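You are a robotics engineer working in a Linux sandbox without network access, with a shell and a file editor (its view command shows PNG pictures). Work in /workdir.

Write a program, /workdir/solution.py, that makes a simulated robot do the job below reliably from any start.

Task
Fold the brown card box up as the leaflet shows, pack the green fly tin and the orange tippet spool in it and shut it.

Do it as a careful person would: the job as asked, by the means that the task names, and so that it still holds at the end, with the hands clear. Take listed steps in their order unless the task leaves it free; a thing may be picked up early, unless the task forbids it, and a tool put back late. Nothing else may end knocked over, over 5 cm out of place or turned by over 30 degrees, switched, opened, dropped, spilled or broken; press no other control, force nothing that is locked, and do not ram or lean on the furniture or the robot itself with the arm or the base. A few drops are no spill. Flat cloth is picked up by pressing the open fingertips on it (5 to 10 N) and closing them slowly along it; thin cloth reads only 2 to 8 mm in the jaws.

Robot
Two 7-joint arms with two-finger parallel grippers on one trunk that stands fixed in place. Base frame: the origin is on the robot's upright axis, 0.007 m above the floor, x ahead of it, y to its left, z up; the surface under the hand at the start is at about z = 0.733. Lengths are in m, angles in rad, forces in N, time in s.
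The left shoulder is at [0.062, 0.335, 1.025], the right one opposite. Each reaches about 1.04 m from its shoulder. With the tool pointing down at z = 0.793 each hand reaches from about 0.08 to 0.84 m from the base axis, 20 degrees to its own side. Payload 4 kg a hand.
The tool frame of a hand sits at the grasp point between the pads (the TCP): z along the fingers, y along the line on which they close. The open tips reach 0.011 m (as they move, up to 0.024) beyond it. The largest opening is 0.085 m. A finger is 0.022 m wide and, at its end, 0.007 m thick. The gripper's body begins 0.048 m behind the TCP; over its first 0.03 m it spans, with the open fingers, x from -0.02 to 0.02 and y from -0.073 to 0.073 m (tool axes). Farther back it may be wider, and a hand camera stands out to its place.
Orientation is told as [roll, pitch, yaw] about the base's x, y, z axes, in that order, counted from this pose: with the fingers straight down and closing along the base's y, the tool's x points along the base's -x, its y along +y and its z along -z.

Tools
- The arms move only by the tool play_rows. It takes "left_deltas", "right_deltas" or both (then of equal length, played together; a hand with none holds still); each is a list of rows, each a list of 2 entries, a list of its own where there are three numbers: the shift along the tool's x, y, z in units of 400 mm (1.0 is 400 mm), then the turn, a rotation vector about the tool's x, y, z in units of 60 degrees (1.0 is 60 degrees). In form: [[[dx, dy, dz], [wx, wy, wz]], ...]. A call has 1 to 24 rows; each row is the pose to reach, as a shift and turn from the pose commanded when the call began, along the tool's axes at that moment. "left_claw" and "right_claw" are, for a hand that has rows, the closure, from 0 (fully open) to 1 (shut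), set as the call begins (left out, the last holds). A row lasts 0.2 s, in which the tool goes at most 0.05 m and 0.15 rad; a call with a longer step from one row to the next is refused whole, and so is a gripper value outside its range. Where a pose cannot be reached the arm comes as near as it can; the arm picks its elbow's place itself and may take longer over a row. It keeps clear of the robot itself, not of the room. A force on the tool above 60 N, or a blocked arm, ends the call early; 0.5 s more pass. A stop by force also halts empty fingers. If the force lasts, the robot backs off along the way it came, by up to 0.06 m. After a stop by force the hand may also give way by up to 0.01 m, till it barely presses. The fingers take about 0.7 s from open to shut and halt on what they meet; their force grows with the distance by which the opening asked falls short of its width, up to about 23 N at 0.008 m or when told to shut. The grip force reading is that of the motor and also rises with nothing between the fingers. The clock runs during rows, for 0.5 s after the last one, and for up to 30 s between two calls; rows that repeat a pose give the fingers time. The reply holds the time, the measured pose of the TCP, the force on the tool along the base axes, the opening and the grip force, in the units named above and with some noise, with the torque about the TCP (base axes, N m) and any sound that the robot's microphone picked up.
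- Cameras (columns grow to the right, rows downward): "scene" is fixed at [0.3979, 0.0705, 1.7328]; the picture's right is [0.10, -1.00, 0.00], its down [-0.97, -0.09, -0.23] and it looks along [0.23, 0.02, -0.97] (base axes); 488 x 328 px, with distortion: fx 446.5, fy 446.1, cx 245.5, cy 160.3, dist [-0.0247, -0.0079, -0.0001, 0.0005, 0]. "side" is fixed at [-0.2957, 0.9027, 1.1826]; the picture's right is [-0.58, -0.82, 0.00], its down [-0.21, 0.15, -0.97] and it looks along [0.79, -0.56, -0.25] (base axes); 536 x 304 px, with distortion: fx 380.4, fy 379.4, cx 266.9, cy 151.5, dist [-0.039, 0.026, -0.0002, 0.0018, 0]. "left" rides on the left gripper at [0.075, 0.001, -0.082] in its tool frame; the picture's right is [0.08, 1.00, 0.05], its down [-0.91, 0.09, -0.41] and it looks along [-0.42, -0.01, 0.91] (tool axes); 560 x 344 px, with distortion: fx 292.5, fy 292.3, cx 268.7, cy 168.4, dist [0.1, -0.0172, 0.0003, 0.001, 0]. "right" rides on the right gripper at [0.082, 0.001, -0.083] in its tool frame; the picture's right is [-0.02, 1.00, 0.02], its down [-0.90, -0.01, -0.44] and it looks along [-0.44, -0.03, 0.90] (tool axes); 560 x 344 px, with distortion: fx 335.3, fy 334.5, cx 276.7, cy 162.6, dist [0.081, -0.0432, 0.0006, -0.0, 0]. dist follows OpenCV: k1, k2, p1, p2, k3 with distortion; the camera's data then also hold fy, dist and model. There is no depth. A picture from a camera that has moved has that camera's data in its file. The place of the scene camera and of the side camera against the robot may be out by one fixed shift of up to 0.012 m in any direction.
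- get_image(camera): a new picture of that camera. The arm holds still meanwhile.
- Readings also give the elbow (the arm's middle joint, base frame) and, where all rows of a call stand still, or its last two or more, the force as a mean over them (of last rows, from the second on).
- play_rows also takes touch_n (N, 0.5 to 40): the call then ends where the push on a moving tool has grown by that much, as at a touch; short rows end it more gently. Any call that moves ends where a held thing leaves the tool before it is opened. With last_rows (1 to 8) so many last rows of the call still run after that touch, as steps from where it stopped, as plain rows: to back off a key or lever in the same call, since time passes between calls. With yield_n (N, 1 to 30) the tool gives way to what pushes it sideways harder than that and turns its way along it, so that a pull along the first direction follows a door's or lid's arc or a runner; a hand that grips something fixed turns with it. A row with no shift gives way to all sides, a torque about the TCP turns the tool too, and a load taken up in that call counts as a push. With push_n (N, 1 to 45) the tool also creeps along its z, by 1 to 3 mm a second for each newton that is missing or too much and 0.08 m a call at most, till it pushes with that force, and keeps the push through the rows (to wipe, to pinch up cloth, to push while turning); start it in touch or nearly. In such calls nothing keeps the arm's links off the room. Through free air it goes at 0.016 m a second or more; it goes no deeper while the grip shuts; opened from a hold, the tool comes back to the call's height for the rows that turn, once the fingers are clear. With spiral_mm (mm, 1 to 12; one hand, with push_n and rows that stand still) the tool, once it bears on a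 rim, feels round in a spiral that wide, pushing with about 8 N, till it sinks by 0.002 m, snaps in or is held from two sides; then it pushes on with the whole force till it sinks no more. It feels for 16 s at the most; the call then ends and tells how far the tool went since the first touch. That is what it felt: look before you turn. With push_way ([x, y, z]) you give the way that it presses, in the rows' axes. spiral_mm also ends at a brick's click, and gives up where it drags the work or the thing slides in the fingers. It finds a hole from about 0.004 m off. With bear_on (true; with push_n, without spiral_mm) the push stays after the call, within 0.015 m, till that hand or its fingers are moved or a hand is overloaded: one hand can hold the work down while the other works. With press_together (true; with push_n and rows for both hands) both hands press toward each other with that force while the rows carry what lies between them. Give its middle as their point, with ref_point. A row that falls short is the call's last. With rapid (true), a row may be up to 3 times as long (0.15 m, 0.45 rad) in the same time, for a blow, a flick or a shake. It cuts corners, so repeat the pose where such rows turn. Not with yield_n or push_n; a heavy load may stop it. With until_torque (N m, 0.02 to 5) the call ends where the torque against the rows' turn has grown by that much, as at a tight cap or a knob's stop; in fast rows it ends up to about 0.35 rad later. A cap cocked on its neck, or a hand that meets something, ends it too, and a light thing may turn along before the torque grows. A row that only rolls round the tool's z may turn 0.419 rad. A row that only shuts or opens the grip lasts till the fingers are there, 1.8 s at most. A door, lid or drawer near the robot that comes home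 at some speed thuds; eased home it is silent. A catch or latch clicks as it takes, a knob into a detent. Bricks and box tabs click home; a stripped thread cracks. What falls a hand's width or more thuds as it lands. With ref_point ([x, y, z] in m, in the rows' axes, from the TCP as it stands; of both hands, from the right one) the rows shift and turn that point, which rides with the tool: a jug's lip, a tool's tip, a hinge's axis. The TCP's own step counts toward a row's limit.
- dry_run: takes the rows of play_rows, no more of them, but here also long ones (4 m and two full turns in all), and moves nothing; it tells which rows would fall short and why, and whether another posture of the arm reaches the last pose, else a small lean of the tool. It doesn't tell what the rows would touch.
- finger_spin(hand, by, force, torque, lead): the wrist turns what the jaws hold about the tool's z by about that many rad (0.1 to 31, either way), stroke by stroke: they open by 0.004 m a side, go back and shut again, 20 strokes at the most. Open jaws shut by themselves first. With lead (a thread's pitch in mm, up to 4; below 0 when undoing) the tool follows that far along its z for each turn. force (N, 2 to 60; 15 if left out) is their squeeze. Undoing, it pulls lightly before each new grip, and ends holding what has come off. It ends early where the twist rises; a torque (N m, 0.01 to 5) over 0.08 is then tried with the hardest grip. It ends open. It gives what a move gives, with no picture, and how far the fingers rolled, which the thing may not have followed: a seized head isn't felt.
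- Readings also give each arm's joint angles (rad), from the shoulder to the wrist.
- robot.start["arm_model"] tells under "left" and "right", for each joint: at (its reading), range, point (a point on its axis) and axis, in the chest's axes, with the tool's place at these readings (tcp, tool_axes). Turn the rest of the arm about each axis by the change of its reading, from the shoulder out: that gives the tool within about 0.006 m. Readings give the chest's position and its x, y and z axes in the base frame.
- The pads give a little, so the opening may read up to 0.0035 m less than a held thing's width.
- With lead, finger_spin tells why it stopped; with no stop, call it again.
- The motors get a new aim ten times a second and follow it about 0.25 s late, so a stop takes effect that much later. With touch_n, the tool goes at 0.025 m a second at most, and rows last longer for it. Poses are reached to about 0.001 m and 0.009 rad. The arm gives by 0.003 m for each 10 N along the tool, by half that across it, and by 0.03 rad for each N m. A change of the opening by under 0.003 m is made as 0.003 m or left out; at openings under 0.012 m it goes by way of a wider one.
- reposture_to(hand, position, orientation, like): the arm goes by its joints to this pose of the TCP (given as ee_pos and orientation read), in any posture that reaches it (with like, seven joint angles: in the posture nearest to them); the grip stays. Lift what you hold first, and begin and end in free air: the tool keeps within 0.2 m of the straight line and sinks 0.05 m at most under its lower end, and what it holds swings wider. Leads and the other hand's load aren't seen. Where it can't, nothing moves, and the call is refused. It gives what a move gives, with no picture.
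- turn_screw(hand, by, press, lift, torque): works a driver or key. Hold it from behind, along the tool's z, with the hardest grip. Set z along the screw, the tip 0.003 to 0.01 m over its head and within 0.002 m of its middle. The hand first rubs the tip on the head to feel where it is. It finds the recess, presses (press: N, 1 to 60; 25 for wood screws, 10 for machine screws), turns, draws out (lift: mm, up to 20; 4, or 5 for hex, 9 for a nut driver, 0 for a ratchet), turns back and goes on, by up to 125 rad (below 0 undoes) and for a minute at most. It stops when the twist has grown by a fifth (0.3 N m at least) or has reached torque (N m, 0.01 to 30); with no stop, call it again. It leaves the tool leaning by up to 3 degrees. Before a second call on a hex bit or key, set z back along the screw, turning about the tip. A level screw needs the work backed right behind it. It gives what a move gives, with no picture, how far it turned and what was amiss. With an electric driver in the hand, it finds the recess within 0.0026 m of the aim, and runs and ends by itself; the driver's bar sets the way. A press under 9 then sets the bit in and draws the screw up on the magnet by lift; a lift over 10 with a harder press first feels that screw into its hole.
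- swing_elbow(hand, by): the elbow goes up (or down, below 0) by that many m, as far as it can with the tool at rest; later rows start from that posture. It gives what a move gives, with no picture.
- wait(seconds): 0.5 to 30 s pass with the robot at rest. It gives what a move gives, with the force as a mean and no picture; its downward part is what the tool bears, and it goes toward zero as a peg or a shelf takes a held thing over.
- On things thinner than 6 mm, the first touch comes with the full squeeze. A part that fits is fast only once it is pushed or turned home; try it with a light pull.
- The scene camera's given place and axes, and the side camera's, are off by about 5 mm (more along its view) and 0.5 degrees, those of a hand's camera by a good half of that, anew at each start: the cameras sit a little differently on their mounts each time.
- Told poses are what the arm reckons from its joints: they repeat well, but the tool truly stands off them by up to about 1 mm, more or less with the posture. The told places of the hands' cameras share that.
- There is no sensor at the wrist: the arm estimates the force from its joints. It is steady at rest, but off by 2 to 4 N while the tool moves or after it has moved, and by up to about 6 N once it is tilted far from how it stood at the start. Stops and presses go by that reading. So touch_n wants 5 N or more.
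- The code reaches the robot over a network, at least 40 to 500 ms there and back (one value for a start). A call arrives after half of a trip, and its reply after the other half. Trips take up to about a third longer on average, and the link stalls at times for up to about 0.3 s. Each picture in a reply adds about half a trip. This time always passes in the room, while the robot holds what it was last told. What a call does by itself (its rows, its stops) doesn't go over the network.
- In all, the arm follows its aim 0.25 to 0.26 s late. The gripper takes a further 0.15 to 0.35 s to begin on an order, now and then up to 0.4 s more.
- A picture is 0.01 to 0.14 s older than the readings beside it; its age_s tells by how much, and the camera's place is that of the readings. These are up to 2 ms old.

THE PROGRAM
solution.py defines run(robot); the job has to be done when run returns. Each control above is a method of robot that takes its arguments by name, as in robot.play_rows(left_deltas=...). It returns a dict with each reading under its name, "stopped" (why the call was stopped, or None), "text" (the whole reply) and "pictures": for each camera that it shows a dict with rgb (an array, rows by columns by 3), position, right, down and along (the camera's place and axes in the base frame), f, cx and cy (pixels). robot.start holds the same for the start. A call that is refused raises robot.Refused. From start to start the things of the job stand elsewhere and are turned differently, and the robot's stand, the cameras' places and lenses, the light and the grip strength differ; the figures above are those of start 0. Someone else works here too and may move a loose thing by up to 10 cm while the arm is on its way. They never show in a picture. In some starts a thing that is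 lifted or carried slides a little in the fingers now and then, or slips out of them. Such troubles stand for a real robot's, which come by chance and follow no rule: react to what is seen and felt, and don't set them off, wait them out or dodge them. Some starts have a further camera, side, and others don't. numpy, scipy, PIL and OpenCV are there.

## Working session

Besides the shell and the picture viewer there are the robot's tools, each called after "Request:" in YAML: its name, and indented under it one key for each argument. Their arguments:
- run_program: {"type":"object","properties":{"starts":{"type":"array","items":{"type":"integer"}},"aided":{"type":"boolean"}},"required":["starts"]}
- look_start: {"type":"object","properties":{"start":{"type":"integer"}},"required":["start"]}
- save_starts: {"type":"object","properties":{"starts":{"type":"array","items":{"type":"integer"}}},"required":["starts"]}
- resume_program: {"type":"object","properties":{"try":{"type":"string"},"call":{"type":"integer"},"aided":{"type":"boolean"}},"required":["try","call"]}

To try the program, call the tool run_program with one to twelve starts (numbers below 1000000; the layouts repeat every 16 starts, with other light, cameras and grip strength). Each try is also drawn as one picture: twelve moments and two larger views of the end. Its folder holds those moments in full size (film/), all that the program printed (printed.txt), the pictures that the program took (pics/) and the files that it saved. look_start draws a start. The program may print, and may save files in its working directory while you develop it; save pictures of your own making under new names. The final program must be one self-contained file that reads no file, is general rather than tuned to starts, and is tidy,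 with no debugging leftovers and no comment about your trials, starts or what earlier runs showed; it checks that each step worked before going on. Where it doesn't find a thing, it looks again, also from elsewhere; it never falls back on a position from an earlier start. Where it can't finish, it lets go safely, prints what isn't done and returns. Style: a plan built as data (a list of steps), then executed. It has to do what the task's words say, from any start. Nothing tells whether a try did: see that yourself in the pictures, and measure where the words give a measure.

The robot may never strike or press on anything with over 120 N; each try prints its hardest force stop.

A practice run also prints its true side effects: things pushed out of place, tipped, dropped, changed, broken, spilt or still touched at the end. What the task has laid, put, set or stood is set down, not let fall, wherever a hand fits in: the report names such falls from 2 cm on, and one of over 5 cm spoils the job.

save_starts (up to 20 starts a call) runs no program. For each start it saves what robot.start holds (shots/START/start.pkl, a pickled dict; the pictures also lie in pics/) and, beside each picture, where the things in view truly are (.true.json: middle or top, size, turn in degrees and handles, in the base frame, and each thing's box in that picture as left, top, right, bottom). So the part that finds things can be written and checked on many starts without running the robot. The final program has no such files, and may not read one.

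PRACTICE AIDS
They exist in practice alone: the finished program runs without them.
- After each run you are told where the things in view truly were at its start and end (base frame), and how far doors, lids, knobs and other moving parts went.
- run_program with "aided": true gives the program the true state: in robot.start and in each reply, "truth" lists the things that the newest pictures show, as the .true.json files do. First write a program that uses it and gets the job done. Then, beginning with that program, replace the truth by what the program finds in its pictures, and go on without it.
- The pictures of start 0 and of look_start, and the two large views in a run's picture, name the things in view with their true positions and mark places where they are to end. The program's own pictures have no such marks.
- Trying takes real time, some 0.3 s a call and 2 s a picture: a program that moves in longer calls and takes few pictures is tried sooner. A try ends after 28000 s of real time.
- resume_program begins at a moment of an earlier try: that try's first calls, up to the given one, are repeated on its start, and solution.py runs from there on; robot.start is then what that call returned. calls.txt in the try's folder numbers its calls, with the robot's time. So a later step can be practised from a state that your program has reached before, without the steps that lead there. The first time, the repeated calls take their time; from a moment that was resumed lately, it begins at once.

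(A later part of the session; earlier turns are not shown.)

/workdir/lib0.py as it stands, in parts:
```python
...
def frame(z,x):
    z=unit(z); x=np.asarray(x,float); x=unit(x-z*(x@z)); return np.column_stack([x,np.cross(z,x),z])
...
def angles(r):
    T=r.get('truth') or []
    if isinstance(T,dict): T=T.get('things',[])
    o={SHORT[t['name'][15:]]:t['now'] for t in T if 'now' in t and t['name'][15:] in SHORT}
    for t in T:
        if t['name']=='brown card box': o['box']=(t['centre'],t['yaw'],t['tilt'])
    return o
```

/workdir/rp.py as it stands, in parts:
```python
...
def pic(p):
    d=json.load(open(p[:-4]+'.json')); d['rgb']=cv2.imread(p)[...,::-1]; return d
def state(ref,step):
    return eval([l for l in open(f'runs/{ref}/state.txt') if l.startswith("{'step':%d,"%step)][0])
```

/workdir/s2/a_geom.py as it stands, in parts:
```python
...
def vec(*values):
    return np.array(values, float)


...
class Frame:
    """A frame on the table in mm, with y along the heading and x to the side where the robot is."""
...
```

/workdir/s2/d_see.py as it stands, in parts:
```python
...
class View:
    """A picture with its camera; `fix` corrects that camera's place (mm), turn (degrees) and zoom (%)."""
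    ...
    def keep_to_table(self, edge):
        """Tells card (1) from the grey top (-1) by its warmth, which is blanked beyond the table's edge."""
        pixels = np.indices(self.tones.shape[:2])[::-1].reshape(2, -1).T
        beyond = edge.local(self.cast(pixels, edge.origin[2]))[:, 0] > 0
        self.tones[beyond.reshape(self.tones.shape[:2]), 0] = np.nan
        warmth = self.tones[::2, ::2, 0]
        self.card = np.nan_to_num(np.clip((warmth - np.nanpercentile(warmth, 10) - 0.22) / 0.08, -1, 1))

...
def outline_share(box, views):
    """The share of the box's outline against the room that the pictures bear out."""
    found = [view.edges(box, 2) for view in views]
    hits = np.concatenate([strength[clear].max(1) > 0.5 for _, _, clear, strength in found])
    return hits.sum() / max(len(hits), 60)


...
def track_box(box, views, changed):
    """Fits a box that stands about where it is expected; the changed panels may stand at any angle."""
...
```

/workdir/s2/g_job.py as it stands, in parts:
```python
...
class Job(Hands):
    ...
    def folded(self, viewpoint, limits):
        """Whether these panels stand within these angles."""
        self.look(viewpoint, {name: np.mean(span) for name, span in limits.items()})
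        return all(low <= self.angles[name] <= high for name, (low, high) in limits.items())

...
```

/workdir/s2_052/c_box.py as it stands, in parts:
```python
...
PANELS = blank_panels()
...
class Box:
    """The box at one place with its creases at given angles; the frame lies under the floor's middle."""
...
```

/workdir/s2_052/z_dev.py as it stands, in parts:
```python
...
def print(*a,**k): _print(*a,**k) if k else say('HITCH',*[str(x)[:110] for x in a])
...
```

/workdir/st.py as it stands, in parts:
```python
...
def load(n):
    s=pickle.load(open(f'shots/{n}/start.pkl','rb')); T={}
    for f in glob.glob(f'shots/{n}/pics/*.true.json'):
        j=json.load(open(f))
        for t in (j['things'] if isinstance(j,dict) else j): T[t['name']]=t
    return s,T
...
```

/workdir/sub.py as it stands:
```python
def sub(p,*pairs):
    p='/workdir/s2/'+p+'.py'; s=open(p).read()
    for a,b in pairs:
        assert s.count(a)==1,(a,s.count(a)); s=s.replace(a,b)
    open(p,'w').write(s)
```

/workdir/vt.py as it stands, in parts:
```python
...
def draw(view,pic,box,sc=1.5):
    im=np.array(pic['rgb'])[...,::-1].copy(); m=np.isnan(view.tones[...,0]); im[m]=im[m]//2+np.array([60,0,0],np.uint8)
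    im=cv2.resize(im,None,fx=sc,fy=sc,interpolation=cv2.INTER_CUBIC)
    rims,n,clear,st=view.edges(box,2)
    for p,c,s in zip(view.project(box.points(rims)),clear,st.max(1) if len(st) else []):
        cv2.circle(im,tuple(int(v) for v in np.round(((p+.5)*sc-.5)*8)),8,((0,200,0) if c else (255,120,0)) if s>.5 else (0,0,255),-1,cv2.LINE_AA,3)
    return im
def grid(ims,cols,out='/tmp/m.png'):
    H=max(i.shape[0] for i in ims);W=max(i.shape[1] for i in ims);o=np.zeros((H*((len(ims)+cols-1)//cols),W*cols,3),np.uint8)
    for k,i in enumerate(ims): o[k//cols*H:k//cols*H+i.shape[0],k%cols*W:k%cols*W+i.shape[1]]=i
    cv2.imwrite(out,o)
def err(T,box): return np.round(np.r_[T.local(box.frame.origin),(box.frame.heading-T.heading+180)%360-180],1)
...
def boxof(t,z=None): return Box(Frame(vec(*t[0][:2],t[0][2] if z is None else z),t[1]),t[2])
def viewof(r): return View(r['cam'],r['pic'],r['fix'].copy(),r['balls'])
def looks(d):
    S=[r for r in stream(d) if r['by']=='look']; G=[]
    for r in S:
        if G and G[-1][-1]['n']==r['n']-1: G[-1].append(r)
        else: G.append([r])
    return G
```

```bash
cd /workdir && sed -n 1,290p s2/g_job.py
```

```text
# ---------------------------------------------------------------- the job

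TABLE_GUESS = 0.74
PRESSED_TIP_HEIGHT = 6.4
HAND_CAMERA_SLACK = vec(2, 2, 2, 0.25, 0.25, 0.25, 1)
CAMERA_SLACK = {"left": HAND_CAMERA_SLACK, "right": HAND_CAMERA_SLACK, "scene": vec(8, 8, 10, 0.6, 0.6, 0.6, 1)}
VIEWPOINTS = {"tray": [(-100, 120, 10), (100, 120, 10)], "ends": [(-100, 120, 10), (190, 120, 10)],
              "lid": [(-100, 120, 10), (240, 120, 10)], "open": [(-100, 120, 10), (130, 205, 10)],
              "shut": [(-110, 130, 35), (110, 130, 35)]}


def on_back(angle, along, off=-CARD / 2):
    """(y, z) of a point so far along the straight back wall and lid at this angle, and so far off their middle."""
    return 64 + along * cos(angle) - off * sin(angle), CARD / 2 + along * sin(angle) + off * cos(angle)


class Job(Hands):
    """What is known of the box and the things, and the ways to look at them and work on them."""

    def __init__(self, robot):
        super().__init__(robot, Frame(vec(0.5, 0, TABLE_GUESS), -90))
        self.robot = robot
        self.fixes = {camera: np.zeros(7) for camera in CAMERA_SLACK}
        self.angles = dict.fromkeys(PANELS, 0.0)
        self.seen, self.edge, self.obstacles, self.work_place = {}, None, None, None
        self.surveyed, self.placed, self.held = False, False, None

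    # Looking

    def view(self, camera):
        picture = self.robot.get_image(camera=camera)["pictures"][camera]
        return View(camera, picture, self.fixes[camera], self.arms.balls())

    def adopt(self, box):
        self.frame, self.angles = box.frame, box.angles

    def clear_view(self):
        """Takes both arms out to the sides, high over the table."""
        for hand, side in HANDS.items():
            place = vec(0.45 - 0.06 * self.attempt, side * (0.48 + 0.05 * self.attempt), self.frame.origin[2] + 0.3)
            self.arms.reposture(hand, (place, axes_from(vec(0, -0.1 * side, -1), vec(0, side, 0))))
        return self.view("scene")

    def overviews(self):
        """Pictures of the whole table, from overhead and from each hand high over its side, in changing order."""
        scene = self.clear_view()
        if self.attempt < 2:
            yield scene
        for aside, (hand, side) in product((0.55, 0.32), HANDS.items()):
            place = vec(0.55, side * (aside - 0.04 * self.attempt), self.frame.origin[2] + 0.3)
            self.arms.reposture(hand, (place, axes_from(vec(0, 0.15 * side, -1), vec(0, side, 0))))
            yield self.view(hand)
        yield scene

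    def stand_back(self, viewpoint):
        """Lifts both hands to where their cameras see the box from its two ends."""
        rise, across = {}, {}
        for end, (y, z, lean) in zip((FRONT, BACK), VIEWPOINTS[viewpoint]):
            here, attitude = self.aimed(end)
            retreat = attitude[:, 2] / attitude[2, 2] * [1, 0.6, 1]
            rise[end] = [Leg(here + retreat * max(z - 20 - here[2], 0), attitude, 200)]
            across[end] = [Leg(vec(0, y, z), leaning(end, lean), 240)]
        try:
            self.move({end: rise[end] + across[end] for end in rise}, {FRONT: 0, BACK: 0})
        except Hitch:
            self.move(across)
        for hand in sorted(self.arms.adrift):
            self.arms.reposture(hand, self.arms.aim[hand])

    def look(self, viewpoint, expected):
        """Finds the box anew, and the angles of the panels that were worked on; if need be from overhead first."""
        box = Box(self.frame, self.angles).folded(expected)
        for lost in (False, True):
            if lost:
                scene = self.clear_view()
                box = fit_box(search_table(box, scene, range(-45, 46, 3)), [scene], {})
                self.frame = box.frame
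            self.stand_back(viewpoint)
            views = [self.view(hand) for hand in HANDS]
            for view in views:
                view.keep_to_table(self.edge)
            found = track_box(box, views, list(expected))
            if outline_share(found, views) > 0.85:
                return self.adopt(found)
        raise Hitch("the box is not in sight")

    def folded(self, viewpoint, limits):
        """Whether these panels stand within these angles."""
        self.look(viewpoint, {name: np.mean(span) for name, span in limits.items()})
        return all(low <= self.angles[name] <= high for name, (low, high) in limits.items())

    def locked(self):
        """Whether the front stands as a double wall whose tabs were heard to click."""
        upright = self.folded("ends", {"front wall": (74, 104), "inner wall": (60, 120), "wall top": (60, 120)})
        if upright:
            self.angles.update(dict.fromkeys(families(["front wall", "near side", "far side"]), 89.0))
        return upright and self.arms.clicks > 0

    def is_shut(self):
        """Whether the lid lies flush, as it does only while its tucked flap holds it."""
        self.angles["flap"] = 88.0
        return self.folded("shut", {"back wall": (78, 98), "lid": (84, 100)})

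    def survey(self):
        """Finds the blank, feels the table's height and sets the cameras right against the blank's outline."""
        self.fixes = {camera: np.zeros(7) for camera in CAMERA_SLACK}
        scene = self.clear_view()
        box = fit_box(search_table(Box(self.frame, {}), scene, range(0, 360, 3)), [scene], {})
        if outline_share(box, [scene]) < 0.6:
            raise Hitch("the blank is not in sight")
        middle = box.frame.place((0, 50, 0))
        middle[0] = min(middle[0], 0.56)
        self.frame = Frame(middle, 90 * np.sign(box.frame.axes[1, 1]))

        def views_from(near, apart, height, turn, lean):
            ways = {end: vec(sin(turn), end * cos(turn), 0) for end in (FRONT, BACK)}
            self.move({end: self.over(end, vec(near, end * apart, height), axes_from(-UP - way * tan(lean), way))
                       for end, way in ways.items()}, {FRONT: 0, BACK: 0})
            return [self.view(hand) for hand in HANDS]

        views = views_from(60, 150, 150, 28, 0) + views_from(0, 180, 150, 5, -12) + views_from(-20, 130, 130, -35, 12)
        box = fit_box(box, views, {}, 10, (40, 30, 20, 12, 8, 5))
        self.frame = Frame(vec(*middle[:2], box.frame.origin[2]), self.frame.heading)
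        self.go(BACK, *self.pressing(BACK, self.frame.local(box.frame.place((0, 30, 0)))))
        if self.force(BACK)[2] < 5:
            raise Hitch("the table is not where it was seen")
        height = self.frame.place(self.tip(BACK) - PRESSED_TIP_HEIGHT * UP)[2]
        self.go(BACK, *self.letting_go(BACK))
        box = Box(Frame(vec(*box.frame.origin[:2], height), box.frame.heading), {})
        self.adopt(fit_box(box, views + [scene], CAMERA_SLACK, 0, (16, 12, 8, 6, 5, 4, 4)))
        self.edge = table_edge(scene, height)
        self.seen = {name: first_sighting([scene] + views, name, height) for name in THINGS}
        self.obstacles = clutter(scene, Box(self.frame, {}), self.edge, self.sightings())
        self.surveyed = outline_share(Box(self.frame, {}), views) > 0.75

    def blank_found(self):
        return self.surveyed

    def sightings(self):
        return [sighting for sighting in self.seen.values() if sighting]

    # Making room

    def lay_ready(self):
        """Chooses the place for folding, sets aside what is in the way and slides the blank there."""
        shoulders = {hand: model.points[1] for hand, model in self.arms.model.items()}
        path = work_path(self.frame, self.edge, self.obstacles, self.sightings(), shoulders)
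        self.work_place = path[-1]
        for name, sighting in self.seen.items():
            if sighting and in_the_way(sighting, path):
                self.set_aside(name, path)
        self.slide(path)

    def slide(self, path):
        """Slides the box under both hands' fingertips, which go a little farther as the card lags behind them."""
        self.frame = path[-1]
        tracks = {end: self.drag_track(end, path) for end in (FRONT, BACK)}
        self.move({end: self.pressing(end, track[0], depth=8) for end, track in tracks.items()}, {FRONT: 0, BACK: 0})
        goals = {end: self.tip(end) + 1.1 * (track[-1] - track[0]) for end, track in tracks.items()}
        self.move({end: [self.shifted(end, spot - track[0], 60) for spot in track] for end, track in tracks.items()})
        self.move({end: [self.shifted(end, (goal - self.tip(end)) * [1.5, 1.5, 0], 30)] for end, goal in goals.items()})

    def drag_track(self, end, path):
        """The way of a spot far out on this end of the blank that stays over the table and within reach."""
        def flaws(spot):
            return sum(self.edge.local(place)[0] > -45
                       or not self.reachable(end, self.frame.local(place) + 50 * UP, leaning(end, 25))
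                       for place in (frame.place(spot) for frame in path[::6]))

        rows = {FRONT: (0,) if self.angles["front wall"] else (-150, -90, -30), BACK: (205, 150, 90)}[end]
        spot = min(((x, y, 0) for y in rows for x in (0, 40, -40)), key=flaws)
        return [self.frame.local(frame.place(spot)) for frame in path]

    def displacement(self):
        ends = [(0, -120, 0), (0, 230, 0)]
        return np.abs((self.work_place.local(self.frame.place(ends)) - ends) * [1, 0.7, 0]).max()

    def lies_ready(self):
        self.look("ends", {})
        self.placed = self.work_place is not None and self.displacement() < 12 + 4 * self.attempt
        return self.placed

    def keep_in_place(self):
        """Slides the box back if it has wandered off, as long as its lid lies flat to be pressed on."""
        for _ in range(2):
            if self.placed and self.angles["back wall"] < 5 and self.displacement() > 20:
                self.slide(drag_path(self.frame, self.work_place, 0))
                self.let_go()
                self.look("ends", {})

    def set_aside(self, name, path):
        """Puts a thing down at the nearest free spot in easy reach that the blank's path leaves alone."""
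        end = self.pick(name)
        sighting, shoulder = self.seen[name], self.arms.model[self.hand(end)].points[1]
        others = np.array([*self.obstacles, *(other.middle for other in self.sightings() if other is not sighting)])

        def cost(spot):
            gaps = [1000 * np.linalg.norm(others - point, axis=1).min() - radius_of(sighting)
                    for point in np.linspace(sighting.middle, spot, 6)]
            excess = vec(50 - gaps[-1], min(gaps[0], 30) - min(gaps), self.edge.local(spot)[0] + 70,
                         5 * (1000 * np.linalg.norm((spot - shoulder)[:2]) - 700))
            return (1000 * np.linalg.norm(spot - sighting.middle) + 10 * np.maximum(excess, 0).sum()
                    + 1000 * in_the_way(sighting._replace(middle=spot), path, 60))

        steps = np.arange(-0.24, 0.25, 0.02)
        spot = min((sighting.middle + vec(x, y, 0) for x in steps for y in steps), key=cost)
        self.carry(end, self.shifted(end, self.frame.local(spot) - self.frame.local(sighting.middle), 120))
        self.set_down(end, name, 0)

    # Folding

    def hook_push(self):
        return min(16 + 3 * self.attempt, 22)

    def fold_side(self, name):
        """Folds a side so far over that it springs back to upright."""
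        out = PANELS[name].out
        fold = Fold(PANELS[name].hinge + vec(0, 12, 0), out, 55.3, leaning(BACK, 20, 5.2 * out[0]), 72)
        self.hold(FRONT, vec(0, -15, 0) - 45 * out)
        if self.angles[name] < 60:
            self.lift_edge(BACK, fold, self.angles[name], 65, self.hook_push())
        else:
            astride = fold.hinge + out * fold.length * cos(self.angles[name]) + 40 * UP
            self.go(BACK, *self.over(BACK, astride, fold.attitude), opening=30)
        self.crease(BACK, fold._replace(opening=30), 147.5 + 0.5 * out[0] + 0.7 * self.attempt, 8)

    def fold_ear(self, name):
        """Sweeps the ear round while the holding hand backs its side up, then pinches it till the crease sets."""
        end, side = int(PANELS[name].out[1]), PANELS[PANELS[name].parent].out[0]
        gap = 23 - 4 * self.attempt

        def leg(inward, outward, opening, height=23, sideways=0):
            """Places the inner finger's pad so far in from the side and out from the ear's crease."""
            tip = vec(side * (91.5 - inward + opening / 2), end * (71.6 + outward), height)
            return Leg(tip, leaning(end, 12, side * sideways), 70 if height < 50 else 150)

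        self.go(end, Leg(vec(side * 60, end * 130, 100), leaning(end, 12), 240), opening=52)
        self.hold(-end, (side * 54, -end * 30), 20)
        splay = min(self.angles[name], -10)
        behind = leg(60 * sin(splay) - 26, 44 * cos(1.3 * splay), 52, sideways=-4)
        strokes = [[(44 * sin(splay) - 10, 44 * cos(1.3 * splay)), (-12, 43), (6, 42)], [(19, 36), (27, 26)],
                   [(32, 10), (34, -12), (36, -35)]]
        self.go(end, *self.over(end, behind.tip, behind.attitude, 85))
        for stroke in strokes:
            self.go(end, *[leg(*place, 52) for place in stroke])
        self.go(end, leg(gap - 2.5, -35, gap), opening=gap)
        self.arms.wait(6)
        self.go(end, *[leg(gap - 2.5, -35, gap)] * 2, leg(34, -33, 38), leg(32, -10, 38), leg(26, 10, 38),
                leg(22, 14, 38, 85), opening=38)

    def raise_front(self):
        """Lifts the inner wall's edge, grips that wall and carries the front wall up by it."""
        def leg(y, z, lean, ahead=0, speed=60):
            return midway(FRONT, y, z, lean, speed, ahead, lengthwise)

        def carried(wall, lean):
            return leg(-64 - 58.6 * cos(wall) - 24 * sin(lean), 1.5 + 58.6 * sin(wall) + 24 * cos(lean), lean, 0, 50)

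        fold = Fold(vec(0, -122, 0), vec(0, -1, 0), 56.5, lengthwise(FRONT, 5), 60)
        self.go(FRONT, leg(-160, 110, 4, 0, 200), opening=fold.opening)
        self.hold(BACK, (0, -5))
        self.hook(FRONT, fold, 0, 50, self.hook_push() - 2)
        self.go(FRONT, leg(-186, self.aimed(FRONT)[0][2], 4, -30))
        self.follow(BACK)
        self.go(FRONT, leg(-192, 30, 40, -30, 100), leg(-186, 7, 40, -30), leg(-166, 7, 40, -30))
        self.go(FRONT, *[leg(-158, 16, 40, -13)] * 4, opening=26)
        self.go(FRONT, carried(4, 42))
        self.grip_card(FRONT)
        for wall, lean in [(20, 32), (40, 22), (60, 12), (85, 4)]:
            self.go(FRONT, carried(wall, lean))
        self.arms.wait(4)
        self.go(FRONT, carried(58, 10))
        self.grip(FRONT, 46)
        self.go(FRONT, leg(-112, 125, 10, 0, 150))

    def grip_card(self, end):
        self.grip(end, 0)
        if not 1.2 < self.width(end) < 9:
            raise Hitch("the card is not between the fingers")

    def roll_inner_wall(self):
        """Rolls the inner wall over the ears, pressing close to its crease."""
        self.go(FRONT, midway(FRONT, -180, 60, 30, 150), midway(FRONT, -145, 60, 30, 100))
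        for place in [(-105, 74, 30), (-80, 84, 30), (-56, 82, 28), (-36, 74, 22)]:
            self.go(FRONT, midway(FRONT, *place, 50))
        for place in [(-47, 65, 20), (-53, 60, 18), (-55, 53, 16), (-54, 46, 14), (-51, 41, 12), (-47, 36, 8),
                      (-44, 31, 3), (-43, 25, 0)]:
            self.go(FRONT, midway(FRONT, *place, 40, -11))
```

```bash
cd /workdir && sed -n 290,530p s2/g_job.py
```

```text
            self.go(FRONT, midway(FRONT, *place, 40, -11))

    def draw_tabs(self):
        """Draws the inner wall's foot to the slots while the holding hand pulls the other way."""
        def draw(*place):
            self.move({FRONT: [midway(FRONT, *place, 40, -11)] * 2, BACK: [self.shifted(BACK, vec(0, 2, -0.5), 20)]})

        self.bear({BACK: vec(np.nan, np.nan, 40)}, 1)
        for place in [(-39, 12, -2), (-36, 5, -2), (-46, 5, -2)]:
            self.go(FRONT, midway(FRONT, *place, 40, -11))
        for place in [(-54, 6, -3), (-60, 7, -5), (-66, 9, -8), (-70, 11, -8), (-74, 12, -8)]:
            draw(*place)
        draw(self.slid(BACK)[1] - 71 - 3 * self.attempt, 12, -8)
        self.move({FRONT: [midway(FRONT, -55, 11, -8, 40, -11), midway(FRONT, -45, 12, -2, 40, -11)],
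                   BACK: [self.shifted(BACK, vec(0, -12, 8), 15)]})
        self.go(FRONT, midway(FRONT, -40, 40, 0, 80, -11), midway(FRONT, -45, 72, 5, 80, -11))

    def lock_inner_wall(self):
        """Brings the tabs into their slots and presses the wall's top till they click."""
        self.go(FRONT, midway(FRONT, -190, 120, 25, 240))
        self.hold(BACK, (0, 52))
        if self.angles["front wall"] < 74:
            self.roll_inner_wall()
        else:
            self.go(FRONT, midway(FRONT, -45, 90, 5, 150, -11), midway(FRONT, -39, 40, 0, 60, -11))
        self.draw_tabs()
        self.follow(BACK)
        for x in (0, -48, 48):
            if x == 0 or self.arms.clicks < 2:
                above = Leg(vec(x, -50, 70), leaning(FRONT, 5), 100)
                press = Leg(vec(x, -50, 43 - 4 * self.attempt), above.attitude, 15)
                self.go(FRONT, *self.over(FRONT, above.tip, above.attitude, 70), press)
                self.arms.wait(2)
                self.go(FRONT, above)

    def fold_wing(self, name):
        out = PANELS[name].out
        fold = Fold(PANELS[name].hinge + vec(0, 198, 0), out, 46, leaning(BACK, 22), 0)
        self.go(BACK, Leg(vec(140 * out[0], 240, 90), fold.attitude, 240))
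        self.hold(FRONT, (-25 * out[0], 170), 15)
        self.get_behind(BACK, fold, self.angles[name], self.hook_push())
        self.crease(BACK, fold, 165 + 4 * self.attempt, 7 + 8 * self.attempt)

    def fold_flap(self):
        """Folds the flap only a little past square, so that it keeps the spring that holds the lid shut."""
        fold = Fold(PANELS["flap"].hinge, PANELS["flap"].out, 46.2, leaning(BACK, 0), 0)
        self.go(BACK, Leg(vec(0, 290, 100), leaning(BACK, 0), 240))
        self.hold(FRONT, (0, 145), 15)
        self.get_behind(BACK, fold, self.angles["flap"], self.hook_push())
        self.crease(BACK, fold._replace(attitude=leaning(BACK, 3)), 103, 0.5)

    def raise_back(self):
        """Lifts the lid by a wing, gets under it and pushes the back wall upright."""
        slant = self.angles["near wing"] - 92

        def at_wing(angle, off=20, speed=80):
            tip = vec(87 - off * tan(slant), *on_back(angle, 124 + 0.6 * (off - 20), off))
            return Leg(tip, leaning(BACK, 33 - 1.1 * angle, -slant), speed)

        self.hold(FRONT, (-40, 0))
        if self.angles["back wall"] < 14:
            self.go(BACK, *self.over(BACK, *at_wing(0, 60)[:2]), at_wing(0), opening=26)
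            self.grip_card(BACK)
            self.go(BACK, *[at_wing(angle) for angle in (10, 20, 30, 40, 50)])
            self.arms.wait(3)
            self.go(BACK, *[at_wing(angle) for angle in (40, 30, 21)])
            self.grip(BACK, 26)
            self.go(BACK, at_wing(20, 70, 150), midway(BACK, 285, 150, 30, 200))
        self.go(BACK, *self.over(BACK, *midway(BACK, 285, 30, 35)[:2], 140), midway(BACK, 221, 15, 35, 120), opening=0)
        push = [(12, 157, 35), (22, 157, 35), (35, 157, 35), (48, 157, 35), (60, 157, 35), (72, 157, 32),
                (84, 157, 30), (87, 145, 30), (91, 90, 30)]
        legs = [midway(BACK, *on_back(angle, along), lean, 70) for angle, along, lean in push]
        self.go(BACK, *legs)
        self.arms.wait(4)
        self.go(BACK, *[leg._replace(speed=130) for leg in legs[:1:-1]], midway(BACK, 265, 90, 25, 200))

    # Packing

    def reachable(self, end, tip, attitude):
        model, pose = self.arms.model[self.hand(end)], self.pose(end, tip, attitude)
        joints, miss = model.inverse(pose, model.posture(pose))
        return miss < 0.001 and model.margin(joints) > 0.3

    def grasp_attitude(self, end, name):
        """Square to the thing's sides and as upright as the arm's reach allows."""
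        sighting = self.seen[name]
        turn = (0, 40, -40)[self.attempt]
        way = vec(sin(turn), cos(turn), 0) if THINGS[name].round else sighting.way @ self.frame.axes
        ways = sorted([way, -way], key=lambda way: -end * way[1]) + [vec(-1, 0, 0)] * THINGS[name].round
        for lean in (0, -10, 10, -20) + (20,) * (end == FRONT):
            for way in ways:
                attitude = axes_from(-UP - way * tan(lean), way)
                if all(self.reachable(end, self.frame.local(sighting.middle) + z * UP, attitude) for z in (0, 60)):
                    return attitude
        raise Hitch(f"the {name} is out of reach")

    def search(self, end, name, level):
        """Looks for a thing under the hand, if need be also from higher up and from either side."""
        self.seen[name] = find_thing(self.view(self.hand(end)), name, level)
        for shift in (vec(50, 0, 70), vec(-70, 15 * end, 20)):
            if not self.seen[name]:
                self.go(end, self.shifted(end, shift, 150))
                self.seen[name] = find_thing(self.view(self.hand(end)), name, level)
        return self.seen[name]

    def travel_height(self):
        return 200 if self.angles["back wall"] > 10 else 110

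    def pick(self, name):
        """Takes a thing with the hand on its side, after a close look, and lifts it a little."""
        level = self.frame.origin[2]
        sighting = self.seen[name] = self.seen[name] or first_sighting(self.overviews(), name, level)
        if not sighting:
            raise Hitch(f"the {name} is not in sight")
        end = BACK if self.frame.local(sighting.middle)[1] > 50 else FRONT
        travel = self.travel_height()
        self.go(-end, *self.over(-end, vec(0, 50 - end * 230, travel), leaning(-end, 10), travel))
        for _ in range(4):
            attitude = self.grasp_attitude(end, name)
            self.go(end, *self.over(end, self.frame.local(sighting.middle) + 60 * UP, attitude, travel), opening=85)
            before, travel = sighting, 0
            sighting = self.search(end, name, level)
            if not sighting:
                raise Hitch(f"the {name} is not where it was")
            if np.linalg.norm(sighting.middle - before.middle) < 0.006:
                break
        attitude, middle = self.grasp_attitude(end, name), self.frame.local(sighting.middle)
        advance = attitude[:, 2] * (tip_reach(sighting.width) - tip_reach(85))
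        tip = middle + UP * (2 - corner(attitude, -UP)[2]) - advance
        self.go(end, Leg(tip + 20 * UP, attitude, 80))
        self.go(end, Leg(tip, attitude, 25), touch_n=10)
        self.grip(end, 0)
        if abs(self.width(end) - sighting.width) > 9:
            raise Hitch(f"the {name} is not in the fingers")
        self.arms.opening[self.hand(end)], self.held = self.width(end), (end, name, middle, attitude)
        self.carry(end, self.shifted(end, 10 * UP, 40))
        return end

    def carry(self, end, *legs):
        self.go(end, *legs)
        if self.width(end) < self.arms.opening[self.hand(end)] - 8:
            raise Hitch("the thing has slipped out of the fingers")

    def set_down(self, end, name, level):
        tip, attitude = self.aimed(end)
        low = vec(*tip[:2], level + 1.5 - corner(attitude, -UP)[2])
        self.carry(end, Leg(low + 8 * UP, attitude, 70), Leg(low, attitude, 20))
        self.grip(end, self.width(end) + 9)
        self.held = None
        self.seen[name] = self.seen[name]._replace(middle=self.frame.place(vec(*tip[:2], 0)))
        self.go(end, self.shifted(end, 25 * UP, 50), self.shifted(end, 85 * UP, 150))

    def pack(self, name, across):
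        """Sets a thing down on the floor, so far from the box's middle plane."""
        end = self.pick(name)
        (x, y, _), attitude = self.aimed(end)
        level = leaning(end, -np.degrees(np.arcsin(attitude[2, 0])))
        if end == BACK:
            way = [Leg(vec(-175, along, 120), leaning(BACK, 15, 12), 130) for along in (max(y - 80, 240), 50)]
        else:
            way = [Leg(vec(0.85 * x, 0.85 * y, 85), attitude, 130)]
        self.carry(end, Leg(vec(x, y, 30), attitude, 80), *way, Leg(vec(across, 5, 85), level, 130))
        self.set_down(end, name, CARD)

    def nudge_tin(self):
        """Pushes the tin toward the far side, to leave room for the spool and the fingers."""
        if not self.seen["tin"]:
            raise Hitch("the tin is not in sight")
        x, y, _ = self.frame.local(self.seen["tin"].middle)
        upright = leaning(FRONT, 0)
        start, stop = vec(x + self.seen["tin"].width / 2 + 24, y, 7), vec(-9, y, 7)
        self.grip(FRONT, 0)
        self.go(FRONT, *self.over(FRONT, start, upright))
        self.go(FRONT, Leg(stop, upright, 25), Leg(stop, upright, 25), Leg(stop + vec(8, 0, 0), upright, 40))

    def lies_inside(self, name, low, high):
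        self.look("open", {})
        self.go(FRONT, Leg(vec(0, 10, 110), leaning(FRONT, 0), 200), opening=85)
        if not self.search(FRONT, name, self.frame.origin[2] + CARD / 1000):
            return False
        x, y, _ = self.frame.local(self.seen[name].middle)
        return low <= x <= high and abs(y - 3) < 25

    # Shutting

    def shut(self):
        """One hand tips the lid over and spans its back edge; the other tucks the flap in and presses it home."""
        def pushing(y, z, speed):
            return midway(BACK, y, z, 32, speed, 50, lengthwise)

        def spanning(y, z, lean):
            return midway(BACK, y, z, lean, 40, -42.5, lengthwise)

        wall = self.angles["back wall"]
        behind = on_back(wall - 8, 157)
        self.move({FRONT: self.over(FRONT, *midway(FRONT, -76, 53, 33)[:2]) + [midway(FRONT, -65, 53, 33, 30)],
                   BACK: [pushing(260, 200, 200), pushing(260, behind[1], 200), pushing(*behind, 120)]},
                  {FRONT: 0, BACK: 85})
        self.go(BACK, *[pushing(*on_back(angle, 155), 90) for angle in np.linspace(wall, 84, 4)])
        for angle in (0, 20, 40, 55):
            along = 90 - angle / 4
            self.go(BACK, pushing(62 - along * sin(angle) + 1.5 * cos(angle),
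                                  56.7 + along * cos(angle) + 1.5 * sin(angle), 60))
        self.go(BACK, spanning(74, 52, 32), spanning(66, 51, 32))
        self.go(FRONT, midway(FRONT, -100, 55, 33, 100), midway(FRONT, -105, 120, 20, 120),
                midway(FRONT, -74, 109, 15, 100))
        tuck = [((-68, 99), (66, 51, 32)), ((-60, 92), (65, 51, 32)), ((-52, 86), (64, 50, 32)),
                ((-44, 81), (63, 49, 32)), ((-44, 73), (63, 46, 31)), ((-46, 66), (63, 44, 28)),
                ((-53, 66), (63, 43, 24)), ((-60, 66), (64, 43, 21))]
        for front, back in tuck:
            self.move({FRONT: [midway(FRONT, *front, 15, 30)], BACK: [spanning(*back)]})
        self.go(FRONT, midway(FRONT, -66, 68, 15), midway(FRONT, -66, 95, 15, 100), midway(FRONT, -35, 95, 25, 100))
        self.go(FRONT, midway(FRONT, -32, 68, 25, 25))
        self.arms.wait(8)
        self.go(BACK, spanning(75, 50, 24), spanning(190, 130, 25)._replace(speed=150))

    def let_go(self):
        """Puts back what a hand holds, frees the card and takes the load off both hands."""
        if self.held:
            end, name, middle, attitude = self.held
            self.held = self.seen[name] = None
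            self.arms.wait(1)
            if self.width(end) > 10:
                with suppress(Hitch):
                    self.go(end, *self.over(end, middle + 25 * UP, attitude, self.travel_height()))
                with suppress(Hitch):
                    self.go(end, self.shifted(end, -self.tip(end)[2] * UP, 25), touch_n=8)
                self.grip(end, min(self.width(end) + 12, 85))
        for end in (FRONT, BACK):
            if self.width(end) > 1.2 > self.arms.opening[self.hand(end)]:
                self.grip(end, min(self.width(end) + 22, 85))
        self.move({end: self.letting_go(end) for end in (FRONT, BACK)})
```

```bash
cd /workdir && python3 - <<'E'
import pickle,numpy as np
o,n=(pickle.load(open(f'/tmp/cmp_{k}.pkl','rb')) for k in ('old','new'))
print(len(o))
for k in sorted(n,key=lambda k:n[k][2])[:14]: print(k,round(o[k][2],3),round(n[k][2],3),{p:(round(o[k][1][p][0]),round(v[0]),round(v[1])) for p,v in n[k][1].items()})
d=np.array([n[k][2]-o[k][2] for k in n]); print(np.percentile(d,[0,1,5,50,95,100]))
E
cat vt.py; cat rp.py
```

```text
441
('049_start32', 207, 'inner wall locked') 1.0 0.851 {'front wall': (90, 90, 90), 'inner wall': (94, 98, 85), 'wall top': (96, 97, 94)}
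('052_start34', 170, 'front wall up') 0.898 0.898 {'front wall': (55, 55, 47), 'inner wall': (-11, -11, 12), 'wall top': (9, 9, 5)}
('049_start30', 22, 'blank laid ready') 0.91 0.91 {}
('048_start31', 126, 'near front ear in') 0.911 0.911 {'near front ear': (96, 96, 90)}
('049_start30', 51, 'near side up') 0.921 0.921 {'near side': (90, 90, 88), 'near front ear': (-16, -16, -15), 'near back ear': (-14, -14, -15)}
('052_start32', 217, 'inner wall locked') 0.923 0.923 {'front wall': (82, 82, 90), 'inner wall': (92, 92, 87), 'wall top': (100, 100, 92)}
('049_start30', 97, 'far front ear in') 0.925 0.925 {'far front ear': (87, 87, 90)}
('049_start30', 125, 'far back ear in') 0.932 0.932 {'far back ear': (86, 86, 89)}
('049_start30', 139, 'near back ear in') 0.934 0.934 {'near back ear': (86, 86, 90)}
('049_start30', 111, 'near front ear in') 0.936 0.936 {'near front ear': (88, 88, 89)}
('048_start31', 112, 'far front ear in') 0.937 0.937 {'far front ear': (88, 88, 88)}
('049_start30', 82, 'far side up') 0.934 0.941 {'far side': (89, 89, 87), 'far front ear': (-14, -14, -12), 'far back ear': (-13, -13, -12)}
('049_start27', 28, 'blank laid ready') 0.944 0.944 {}
('049_start21', 89, 'far side up') 0.944 0.944 {'far side': (89, 89, 87), 'far front ear': (-14, -14, -13), 'far back ear': (-14, -14, -13)}
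[-1.48809524e-01 -3.76274841e-03 -1.93214313e-05  0.00000000e+00
  1.63666121e-04  7.36185383e-02]
import pickle,glob,time,sys,json,types
for f in ('a_geom','b_arms','c_box','d_see','e_table'): exec(compile(open(f'/workdir/s2/{f}.py').read(),f,'exec'))
def arms_of(start,r):
    a=Arms(types.SimpleNamespace(start=start)); a.reading={**start,**r}; return a
PIV={'back wall':(0,64),'front wall':(0,-64),'right side':(91.5,0),'left side':(-91.5,0),'lid flap':(0,237),'lid':(0,119.2),'inner wall':(0,-126.2)}
def flat_truth(T):
    b=T['brown card box'];P=[((0,0),b['centre'])]+[(PIV[k[15:]],t['pivot']) for k,t in T.items() if k[15:] in PIV]
    a=np.array([p[0] for p in P])/1e3;c=np.array([p[1][:2] for p in P]);a=a[:,0]+1j*a[:,1];c=c[:,0]+1j*c[:,1]
    yaw=np.angle(((c-c.mean())*(a-a.mean()).conj()).sum());o=(c-a*np.exp(1j*yaw)).mean()
    return Frame(vec(o.real,o.imag,(b['centre'][2]-0.0015+sum(b['foot_top_z'])-0.003)/3),np.degrees(yaw)+90)
def draw(view,pic,box,sc=1.5):
    im=np.array(pic['rgb'])[...,::-1].copy(); m=np.isnan(view.tones[...,0]); im[m]=im[m]//2+np.array([60,0,0],np.uint8)
    im=cv2.resize(im,None,fx=sc,fy=sc,interpolation=cv2.INTER_CUBIC)
    rims,n,clear,st=view.edges(box,2)
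    for p,c,s in zip(view.project(box.points(rims)),clear,st.max(1) if len(st) else []):
        cv2.circle(im,tuple(int(v) for v in np.round(((p+.5)*sc-.5)*8)),8,((0,200,0) if c else (255,120,0)) if s>.5 else (0,0,255),-1,cv2.LINE_AA,3)
    return im
def grid(ims,cols,out='/tmp/m.png'):
    H=max(i.shape[0] for i in ims);W=max(i.shape[1] for i in ims);o=np.zeros((H*((len(ims)+cols-1)//cols),W*cols,3),np.uint8)
    for k,i in enumerate(ims): o[k//cols*H:k//cols*H+i.shape[0],k%cols*W:k%cols*W+i.shape[1]]=i
    cv2.imwrite(out,o)
def err(T,box): return np.round(np.r_[T.local(box.frame.origin),(box.frame.heading-T.heading+180)%360-180],1)
np.set_printoptions(suppress=True,linewidth=200,precision=2)
def stream(d):
    out=[]
    with open(f'/workdir/runs/{d}/views.pkl','rb') as f:
        while 1:
            try: r=pickle.load(f)
            except EOFError: return out
            r['pic']['rgb']=cv2.imdecode(r['pic']['rgb'],1); r['run']=d; out.append(r)
def boxof(t,z=None): return Box(Frame(vec(*t[0][:2],t[0][2] if z is None else z),t[1]),t[2])
def viewof(r): return View(r['cam'],r['pic'],r['fix'].copy(),r['balls'])
def looks(d):
    S=[r for r in stream(d) if r['by']=='look']; G=[]
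    for r in S:
        if G and G[-1][-1]['n']==r['n']-1: G[-1].append(r)
        else: G.append([r])
    return G
"""replay the survey of a final-build run from its pictures: python3 rp.py rundir refdir(with state.txt)"""
import sys, json, glob, numpy as np, cv2
src=''.join(open(f).read() for f in sorted(glob.glob('s2/[a-y]_*.py'))); exec(src)
def pic(p):
    d=json.load(open(p[:-4]+'.json')); d['rgb']=cv2.imread(p)[...,::-1]; return d
def state(ref,step):
    return eval([l for l in open(f'runs/{ref}/state.txt') if l.startswith("{'step':%d,"%step)][0])
```

```bash
cd /workdir && python3 - <<'E'
exec(open('vt.py').read())
d='049_start32'; edge=eval([l for l in open(f'runs/{d}/state.txt')][1])['job']['edge']
for g in looks(d):
    if g[0]['n']!=207: continue
    lim={"front wall": (74, 104), "inner wall": (60, 120), "wall top": (60, 120)}
    V=[viewof(r) for r in g]
    for v in V: v.keep_to_table(edge)
    b=track_box(boxof(g[0]['prior']).folded({k:np.mean(s) for k,s in lim.items()}),V,list(lim)); T=boxof(g[0]['true'])
    print(err(T.frame,b), {k:(round(b.angles[k]),round(T.angles[k])) for k in PANELS})
    grid([draw(v,r['pic'],b) for v,r in zip(V,g)],2)
E
```

```text
[-0.2  0.6  0.3  0.4] {'floor': (0, 0), 'front wall': (90, 90), 'wall top': (97, 94), 'inner wall': (98, 85), 'back wall': (0, 0), 'lid': (0, 0), 'flap': (0, 0), 'far side': (91, 90), 'far wing': (0, 0), 'far front ear': (87, 90), 'far back ear': (91, 89), 'near side': (90, 90), 'near wing': (0, 0), 'near front ear': (89, 90), 'near back ear': (90, 89)}
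```

View /tmp/m.png

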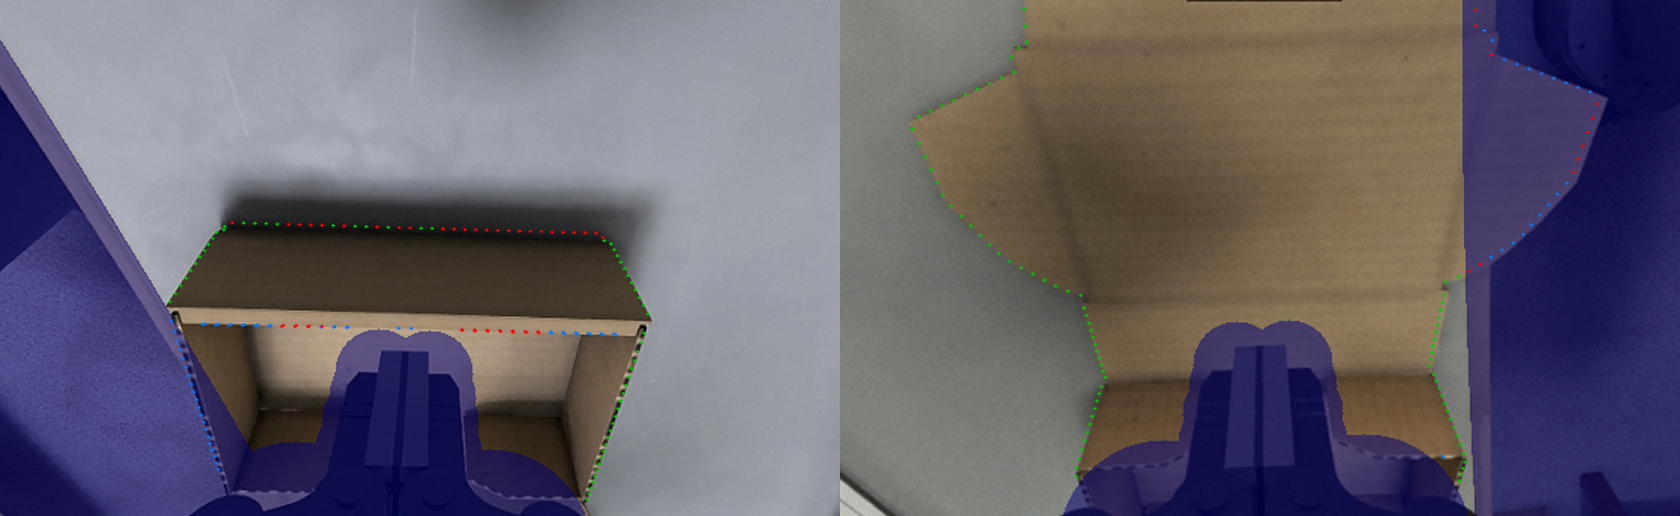

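```bash
cd /workdir && python3 - <<'E'
from sub import sub
sub('g_job',("""        for lost in (False, True):
            if lost:""","""        for lost, enough in ((False, 0.85), (True, 0.77)):
            if lost:"""),("if outline_share(found, views) > 0.85:","if outline_share(found, views) > enough:"))
E
ls runs/057_start23/pics | tail -30 | tr '\n' ' '; cat runs/057_start23/printed.txt; sed -n 345,353p runs/057_start23/calls.txt | cut -c1-250
python3 - <<'E'
exec(open('rp.py').read())
exec(open('vt.py').read())
for f in ('f_hands','g_job','h_plan'): exec(open(f's2/{f}.py').read())
s=state('048_start23',10); print({k:(v if k!='job' else list(v)) for k,v in s.items()})
j=s['job']; print(j['angles'])
E
```

```text
328_right.json 328_right.png 350_left.json 350_left.png 351_right.json 351_right.png 371_left.json 371_left.png 372_right.json 372_right.png 380_left.json 380_left.png 381_right.json 381_right.png 388_left.json 388_left.png 389_right.json 389_right.png 397_left.json 397_left.png 398_right.json 398_right.png 405_left.json 405_left.png 406_right.json 406_right.png 413_left.json 413_left.png 414_right.json 414_right.png back wall up: the card is not between the fingers
back wall up: the card is not between the fingers
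back wall up: the card is not between the fingers
back wall up: the card is not between the fingers
back wall up: the card is not between the fingers
Not done: back wall up, tin packed, tin moved up, spool packed, lid shut
345 621.5 s play_rows
346 622.7 s play_rows
347 625.6 s play_rows
348 627.0 s play_rows
349 629.0 s play_rows
350 632.2 s play_rows
351 632.3 s get_image
352 632.5 s get_image
353 636.1 s play_rows
{'step': 10, 'n': 240, 'aim': {'left': (array([0.55, 0.17, 0.88]), array([[ 0.04,  1.  , -0.01],
       [ 0.98, -0.04, -0.17],
       [-0.17,  0.  , -0.98]])), 'right': (array([ 0.54, -0.13,  0.88]), array([[-0.04, -1.  ,  0.01],
       [-0.98,  0.04,  0.17],
       [-0.17,  0.  , -0.98]]))}, 'opening': {'left': 0, 'right': 0}, 'job': ['frame', 'held_at', 'fixes', 'angles', 'seen', 'edge', 'obstacles', 'work_place', 'attempt', 'surveyed', 'placed', 'held'], 'start': {'arm_model': {'left': {'at': (-0.4578, 0.58399, -0.80896, 1.41127, 0.42429, 1.32523, 2.77176), 'range': ((-3.05433, 3.05433), (-2.19911, 2.19911), (-3.05433, 3.05433), (0.03491, 2.53073), (-3.05433, 3.05433), (-2.04204, 2.04204), (-3.05433, 3.05433)), 'point': ((0.06, 0.33, -0.1284), (0.0576, 0.3348, 0.0), (0.1589, 0.3918, 0.1755), (0.2614, 0.4374, 0.3536), (0.4484, 0.3587, 0.3054), (0.5441, 0.3214, 0.2796), (0.5441, 0.3213, 0.1122)), 'axis': ((0.0, 0.0, -1.0), (-0.442, 0.897, 0.0), (0.4946, 0.2437, 0.8342), (0.2363, 0.886, -0.399), (0.9043, -0.3508, -0.2433), (0.3617, 0.9323, 0.0003), (0.0, 0.0004, -1.0)), 'slides': (False, False, False, False, False, False, False), 'tcp': (0.5441, 0.3213, -0.0299), 'tool_axes': ((-1.0, 0.0003, 0.0), (0.0003, 1.0, 0.0004), (0.0, 0.0004, -1.0))}, 'right': {'at': (-0.07435, 0.5496, -0.73775, 1.32104, 0.3646, 1.40516, 2.49442), 'range': ((-3.05433, 3.05433), (-2.19911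, 2.19911), (-3.05433, 3.05433), (0.03491, 2.53073), (-3.05433, 3.05433), (-2.04204, 2.04204), (-3.05433, 3.05433)), 'point': ((0.06, -0.33, -0.1284), (0.0596, -0.3354, 0.0), (0.1687, -0.3499, 0.1794), (0.275, -0.3531, 0.361), (0.4358, -0.2241, 0.3291), (0.519, -0.1609, 0.3118), (0.5191, -0.1607, 0.1443)), 'axis': ((0.0, 0.0, 1.0), (0.0743, 0.9972, 0.0), (-0.521, 0.0388, -0.8527), (-0.517, 0.7805, 0.3514), (-0.7869, -0.5949, 0.1637), (-0.6031, 0.7976, -0.0004), (-0.0011, -0.0003, 1.0)), 'slides': (False, False, False, False, False, False, False), 'tcp': (0.5193, -0.1607, 0.0023), 'tool_axes': ((-1.0, -0.0002, -0.0011), (-0.0002, 1.0, 0.0003), (0.0011, 0.0003, -1.0))}}, 'chest position': (-0.0001, 0.0002, 1.0247), 'chest axes': ((1.0, 0.0002, 0.0), (-0.0002, 1.0, 0.0), (0.0, 0.0, 1.0))}}
{'floor': 0.0, 'front wall': 89.0, 'wall top': 89.0, 'inner wall': 89.0, 'back wall': 0.0, 'lid': 0.0, 'flap': 0.0, 'far side': 89.0, 'far wing': 0.0, 'far front ear': 89.0, 'far back ear': 89.0, 'near side': 89.0, 'near wing': 0.0, 'near front ear': 89.0, 'near back ear': 89.0}
```

```bash
cd /workdir && python3 - <<'E'
exec(open('rp.py').read())
exec(open('vt.py').read())
for f in ('f_hands','g_job','h_plan'): exec(open(f's2/{f}.py').read())
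j=state('048_start23',10)['job']
g=[g for g in looks('048_start23') if g[0]['step']=='near wing up'][0]
P=[pic('runs/057_start23/pics/'+n) for n in ('350_left.png','351_right.png')]
V=[]
for p,r in zip(P,g):
    balls=r['balls'].copy(); balls[:,:3]+=np.array(p['position'])-np.array(r['pic']['position'])
    V.append(View(r['cam'],p,r['fix'].copy(),balls)); V[-1].keep_to_table(j['edge'])
b=Box(Frame(vec(0.513,-0.002,j['frame'].origin[2]),271),{**j['angles'],'far wing':97,'near wing':97})
b=track_box(b,V,['near wing']); print(b.frame.origin,b.frame.heading,b.angles['near wing'],outline_share(b,V))
grid([draw(v,p,b) for v,p in zip(V,P)],2)
E
```

```text
[ 0.51 -0.    0.74] 270.8403694253471 2.171092457101252 1.0
```

View /tmp/m.png

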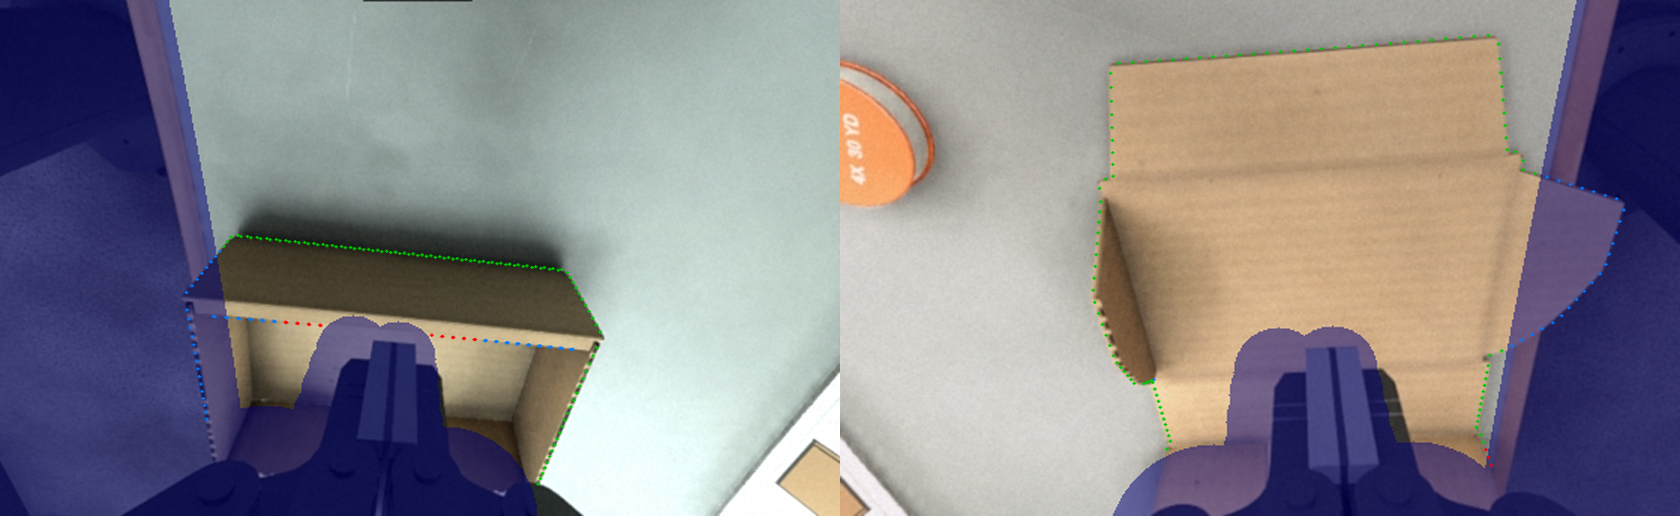

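```bash
cd /workdir && ./B && python3 fake.py 0 | tail -1; ./F; cp solution.py final_060.py; cp -r s2 s2_060; diff final_057.py solution.py
```

```text
-- 0 t=612 calls=315
unused ['across', 'at_wing', 'carried', 'cost', 'draw', 'flaws', 'leg', 'merit', 'misses', 'path_cost', 'place_cost', 'pushing', 'room', 'run', 'spanning', 'unpack', 'views_from']
11a12
> from scipy.spatial import KDTree
404c405
<         """Blanks what lies beyond the table's edge, and tells card (1) from the grey top (-1) in the rest."""
---
>         """Tells card (1) from the grey top (-1) by its warmth, which is blanked beyond the table's edge."""
407c408
<         self.tones[beyond.reshape(self.tones.shape[:2])] = np.nan
---
>         self.tones[beyond.reshape(self.tones.shape[:2]), 0] = np.nan
433c434,435
<         drop = profile[:, :-3] - profile[:, 3:]
---
>         drop, near = profile[:, :-3] - profile[:, 3:], slice(max(reach - 3, 0), reach + 4)
>         clear &= np.isfinite(drop[:, near, 0]).all(1)
435c437
<         known = np.isfinite(strength[:, max(reach - 3, 0):reach + 4]).all(1)
---
>         known = np.isfinite(strength[:, near]).all(1)
640c642,643
<     return places[keep]
---
>     places = places[keep]
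>     return places[KDTree(places).query_ball_point(places, 0.03, return_length=True) > 12]
747c750
<         self.held_at = None
---
>         self.held_at, self.attempt = None, 0
849c852
<             edge[2] = min(self.tip(end)[2] - CARD - 0.2 + 0.5 * out[0], edge[2])
---
>             edge[2] = min(self.tip(end)[2] - CARD - 0.2 + 0.5 * out[0], edge[2]) - 0.8 * self.attempt
924c927
<         self.attempt, self.surveyed, self.placed, self.held = 0, False, False, None
---
>         self.surveyed, self.placed, self.held = False, False, None
971c974
<         for lost in (False, True):
---
>         for lost, enough in ((False, 0.85), (True, 0.77)):
981c984
<             if outline_share(found, views) > 0.85:
---
>             if outline_share(found, views) > enough:
```

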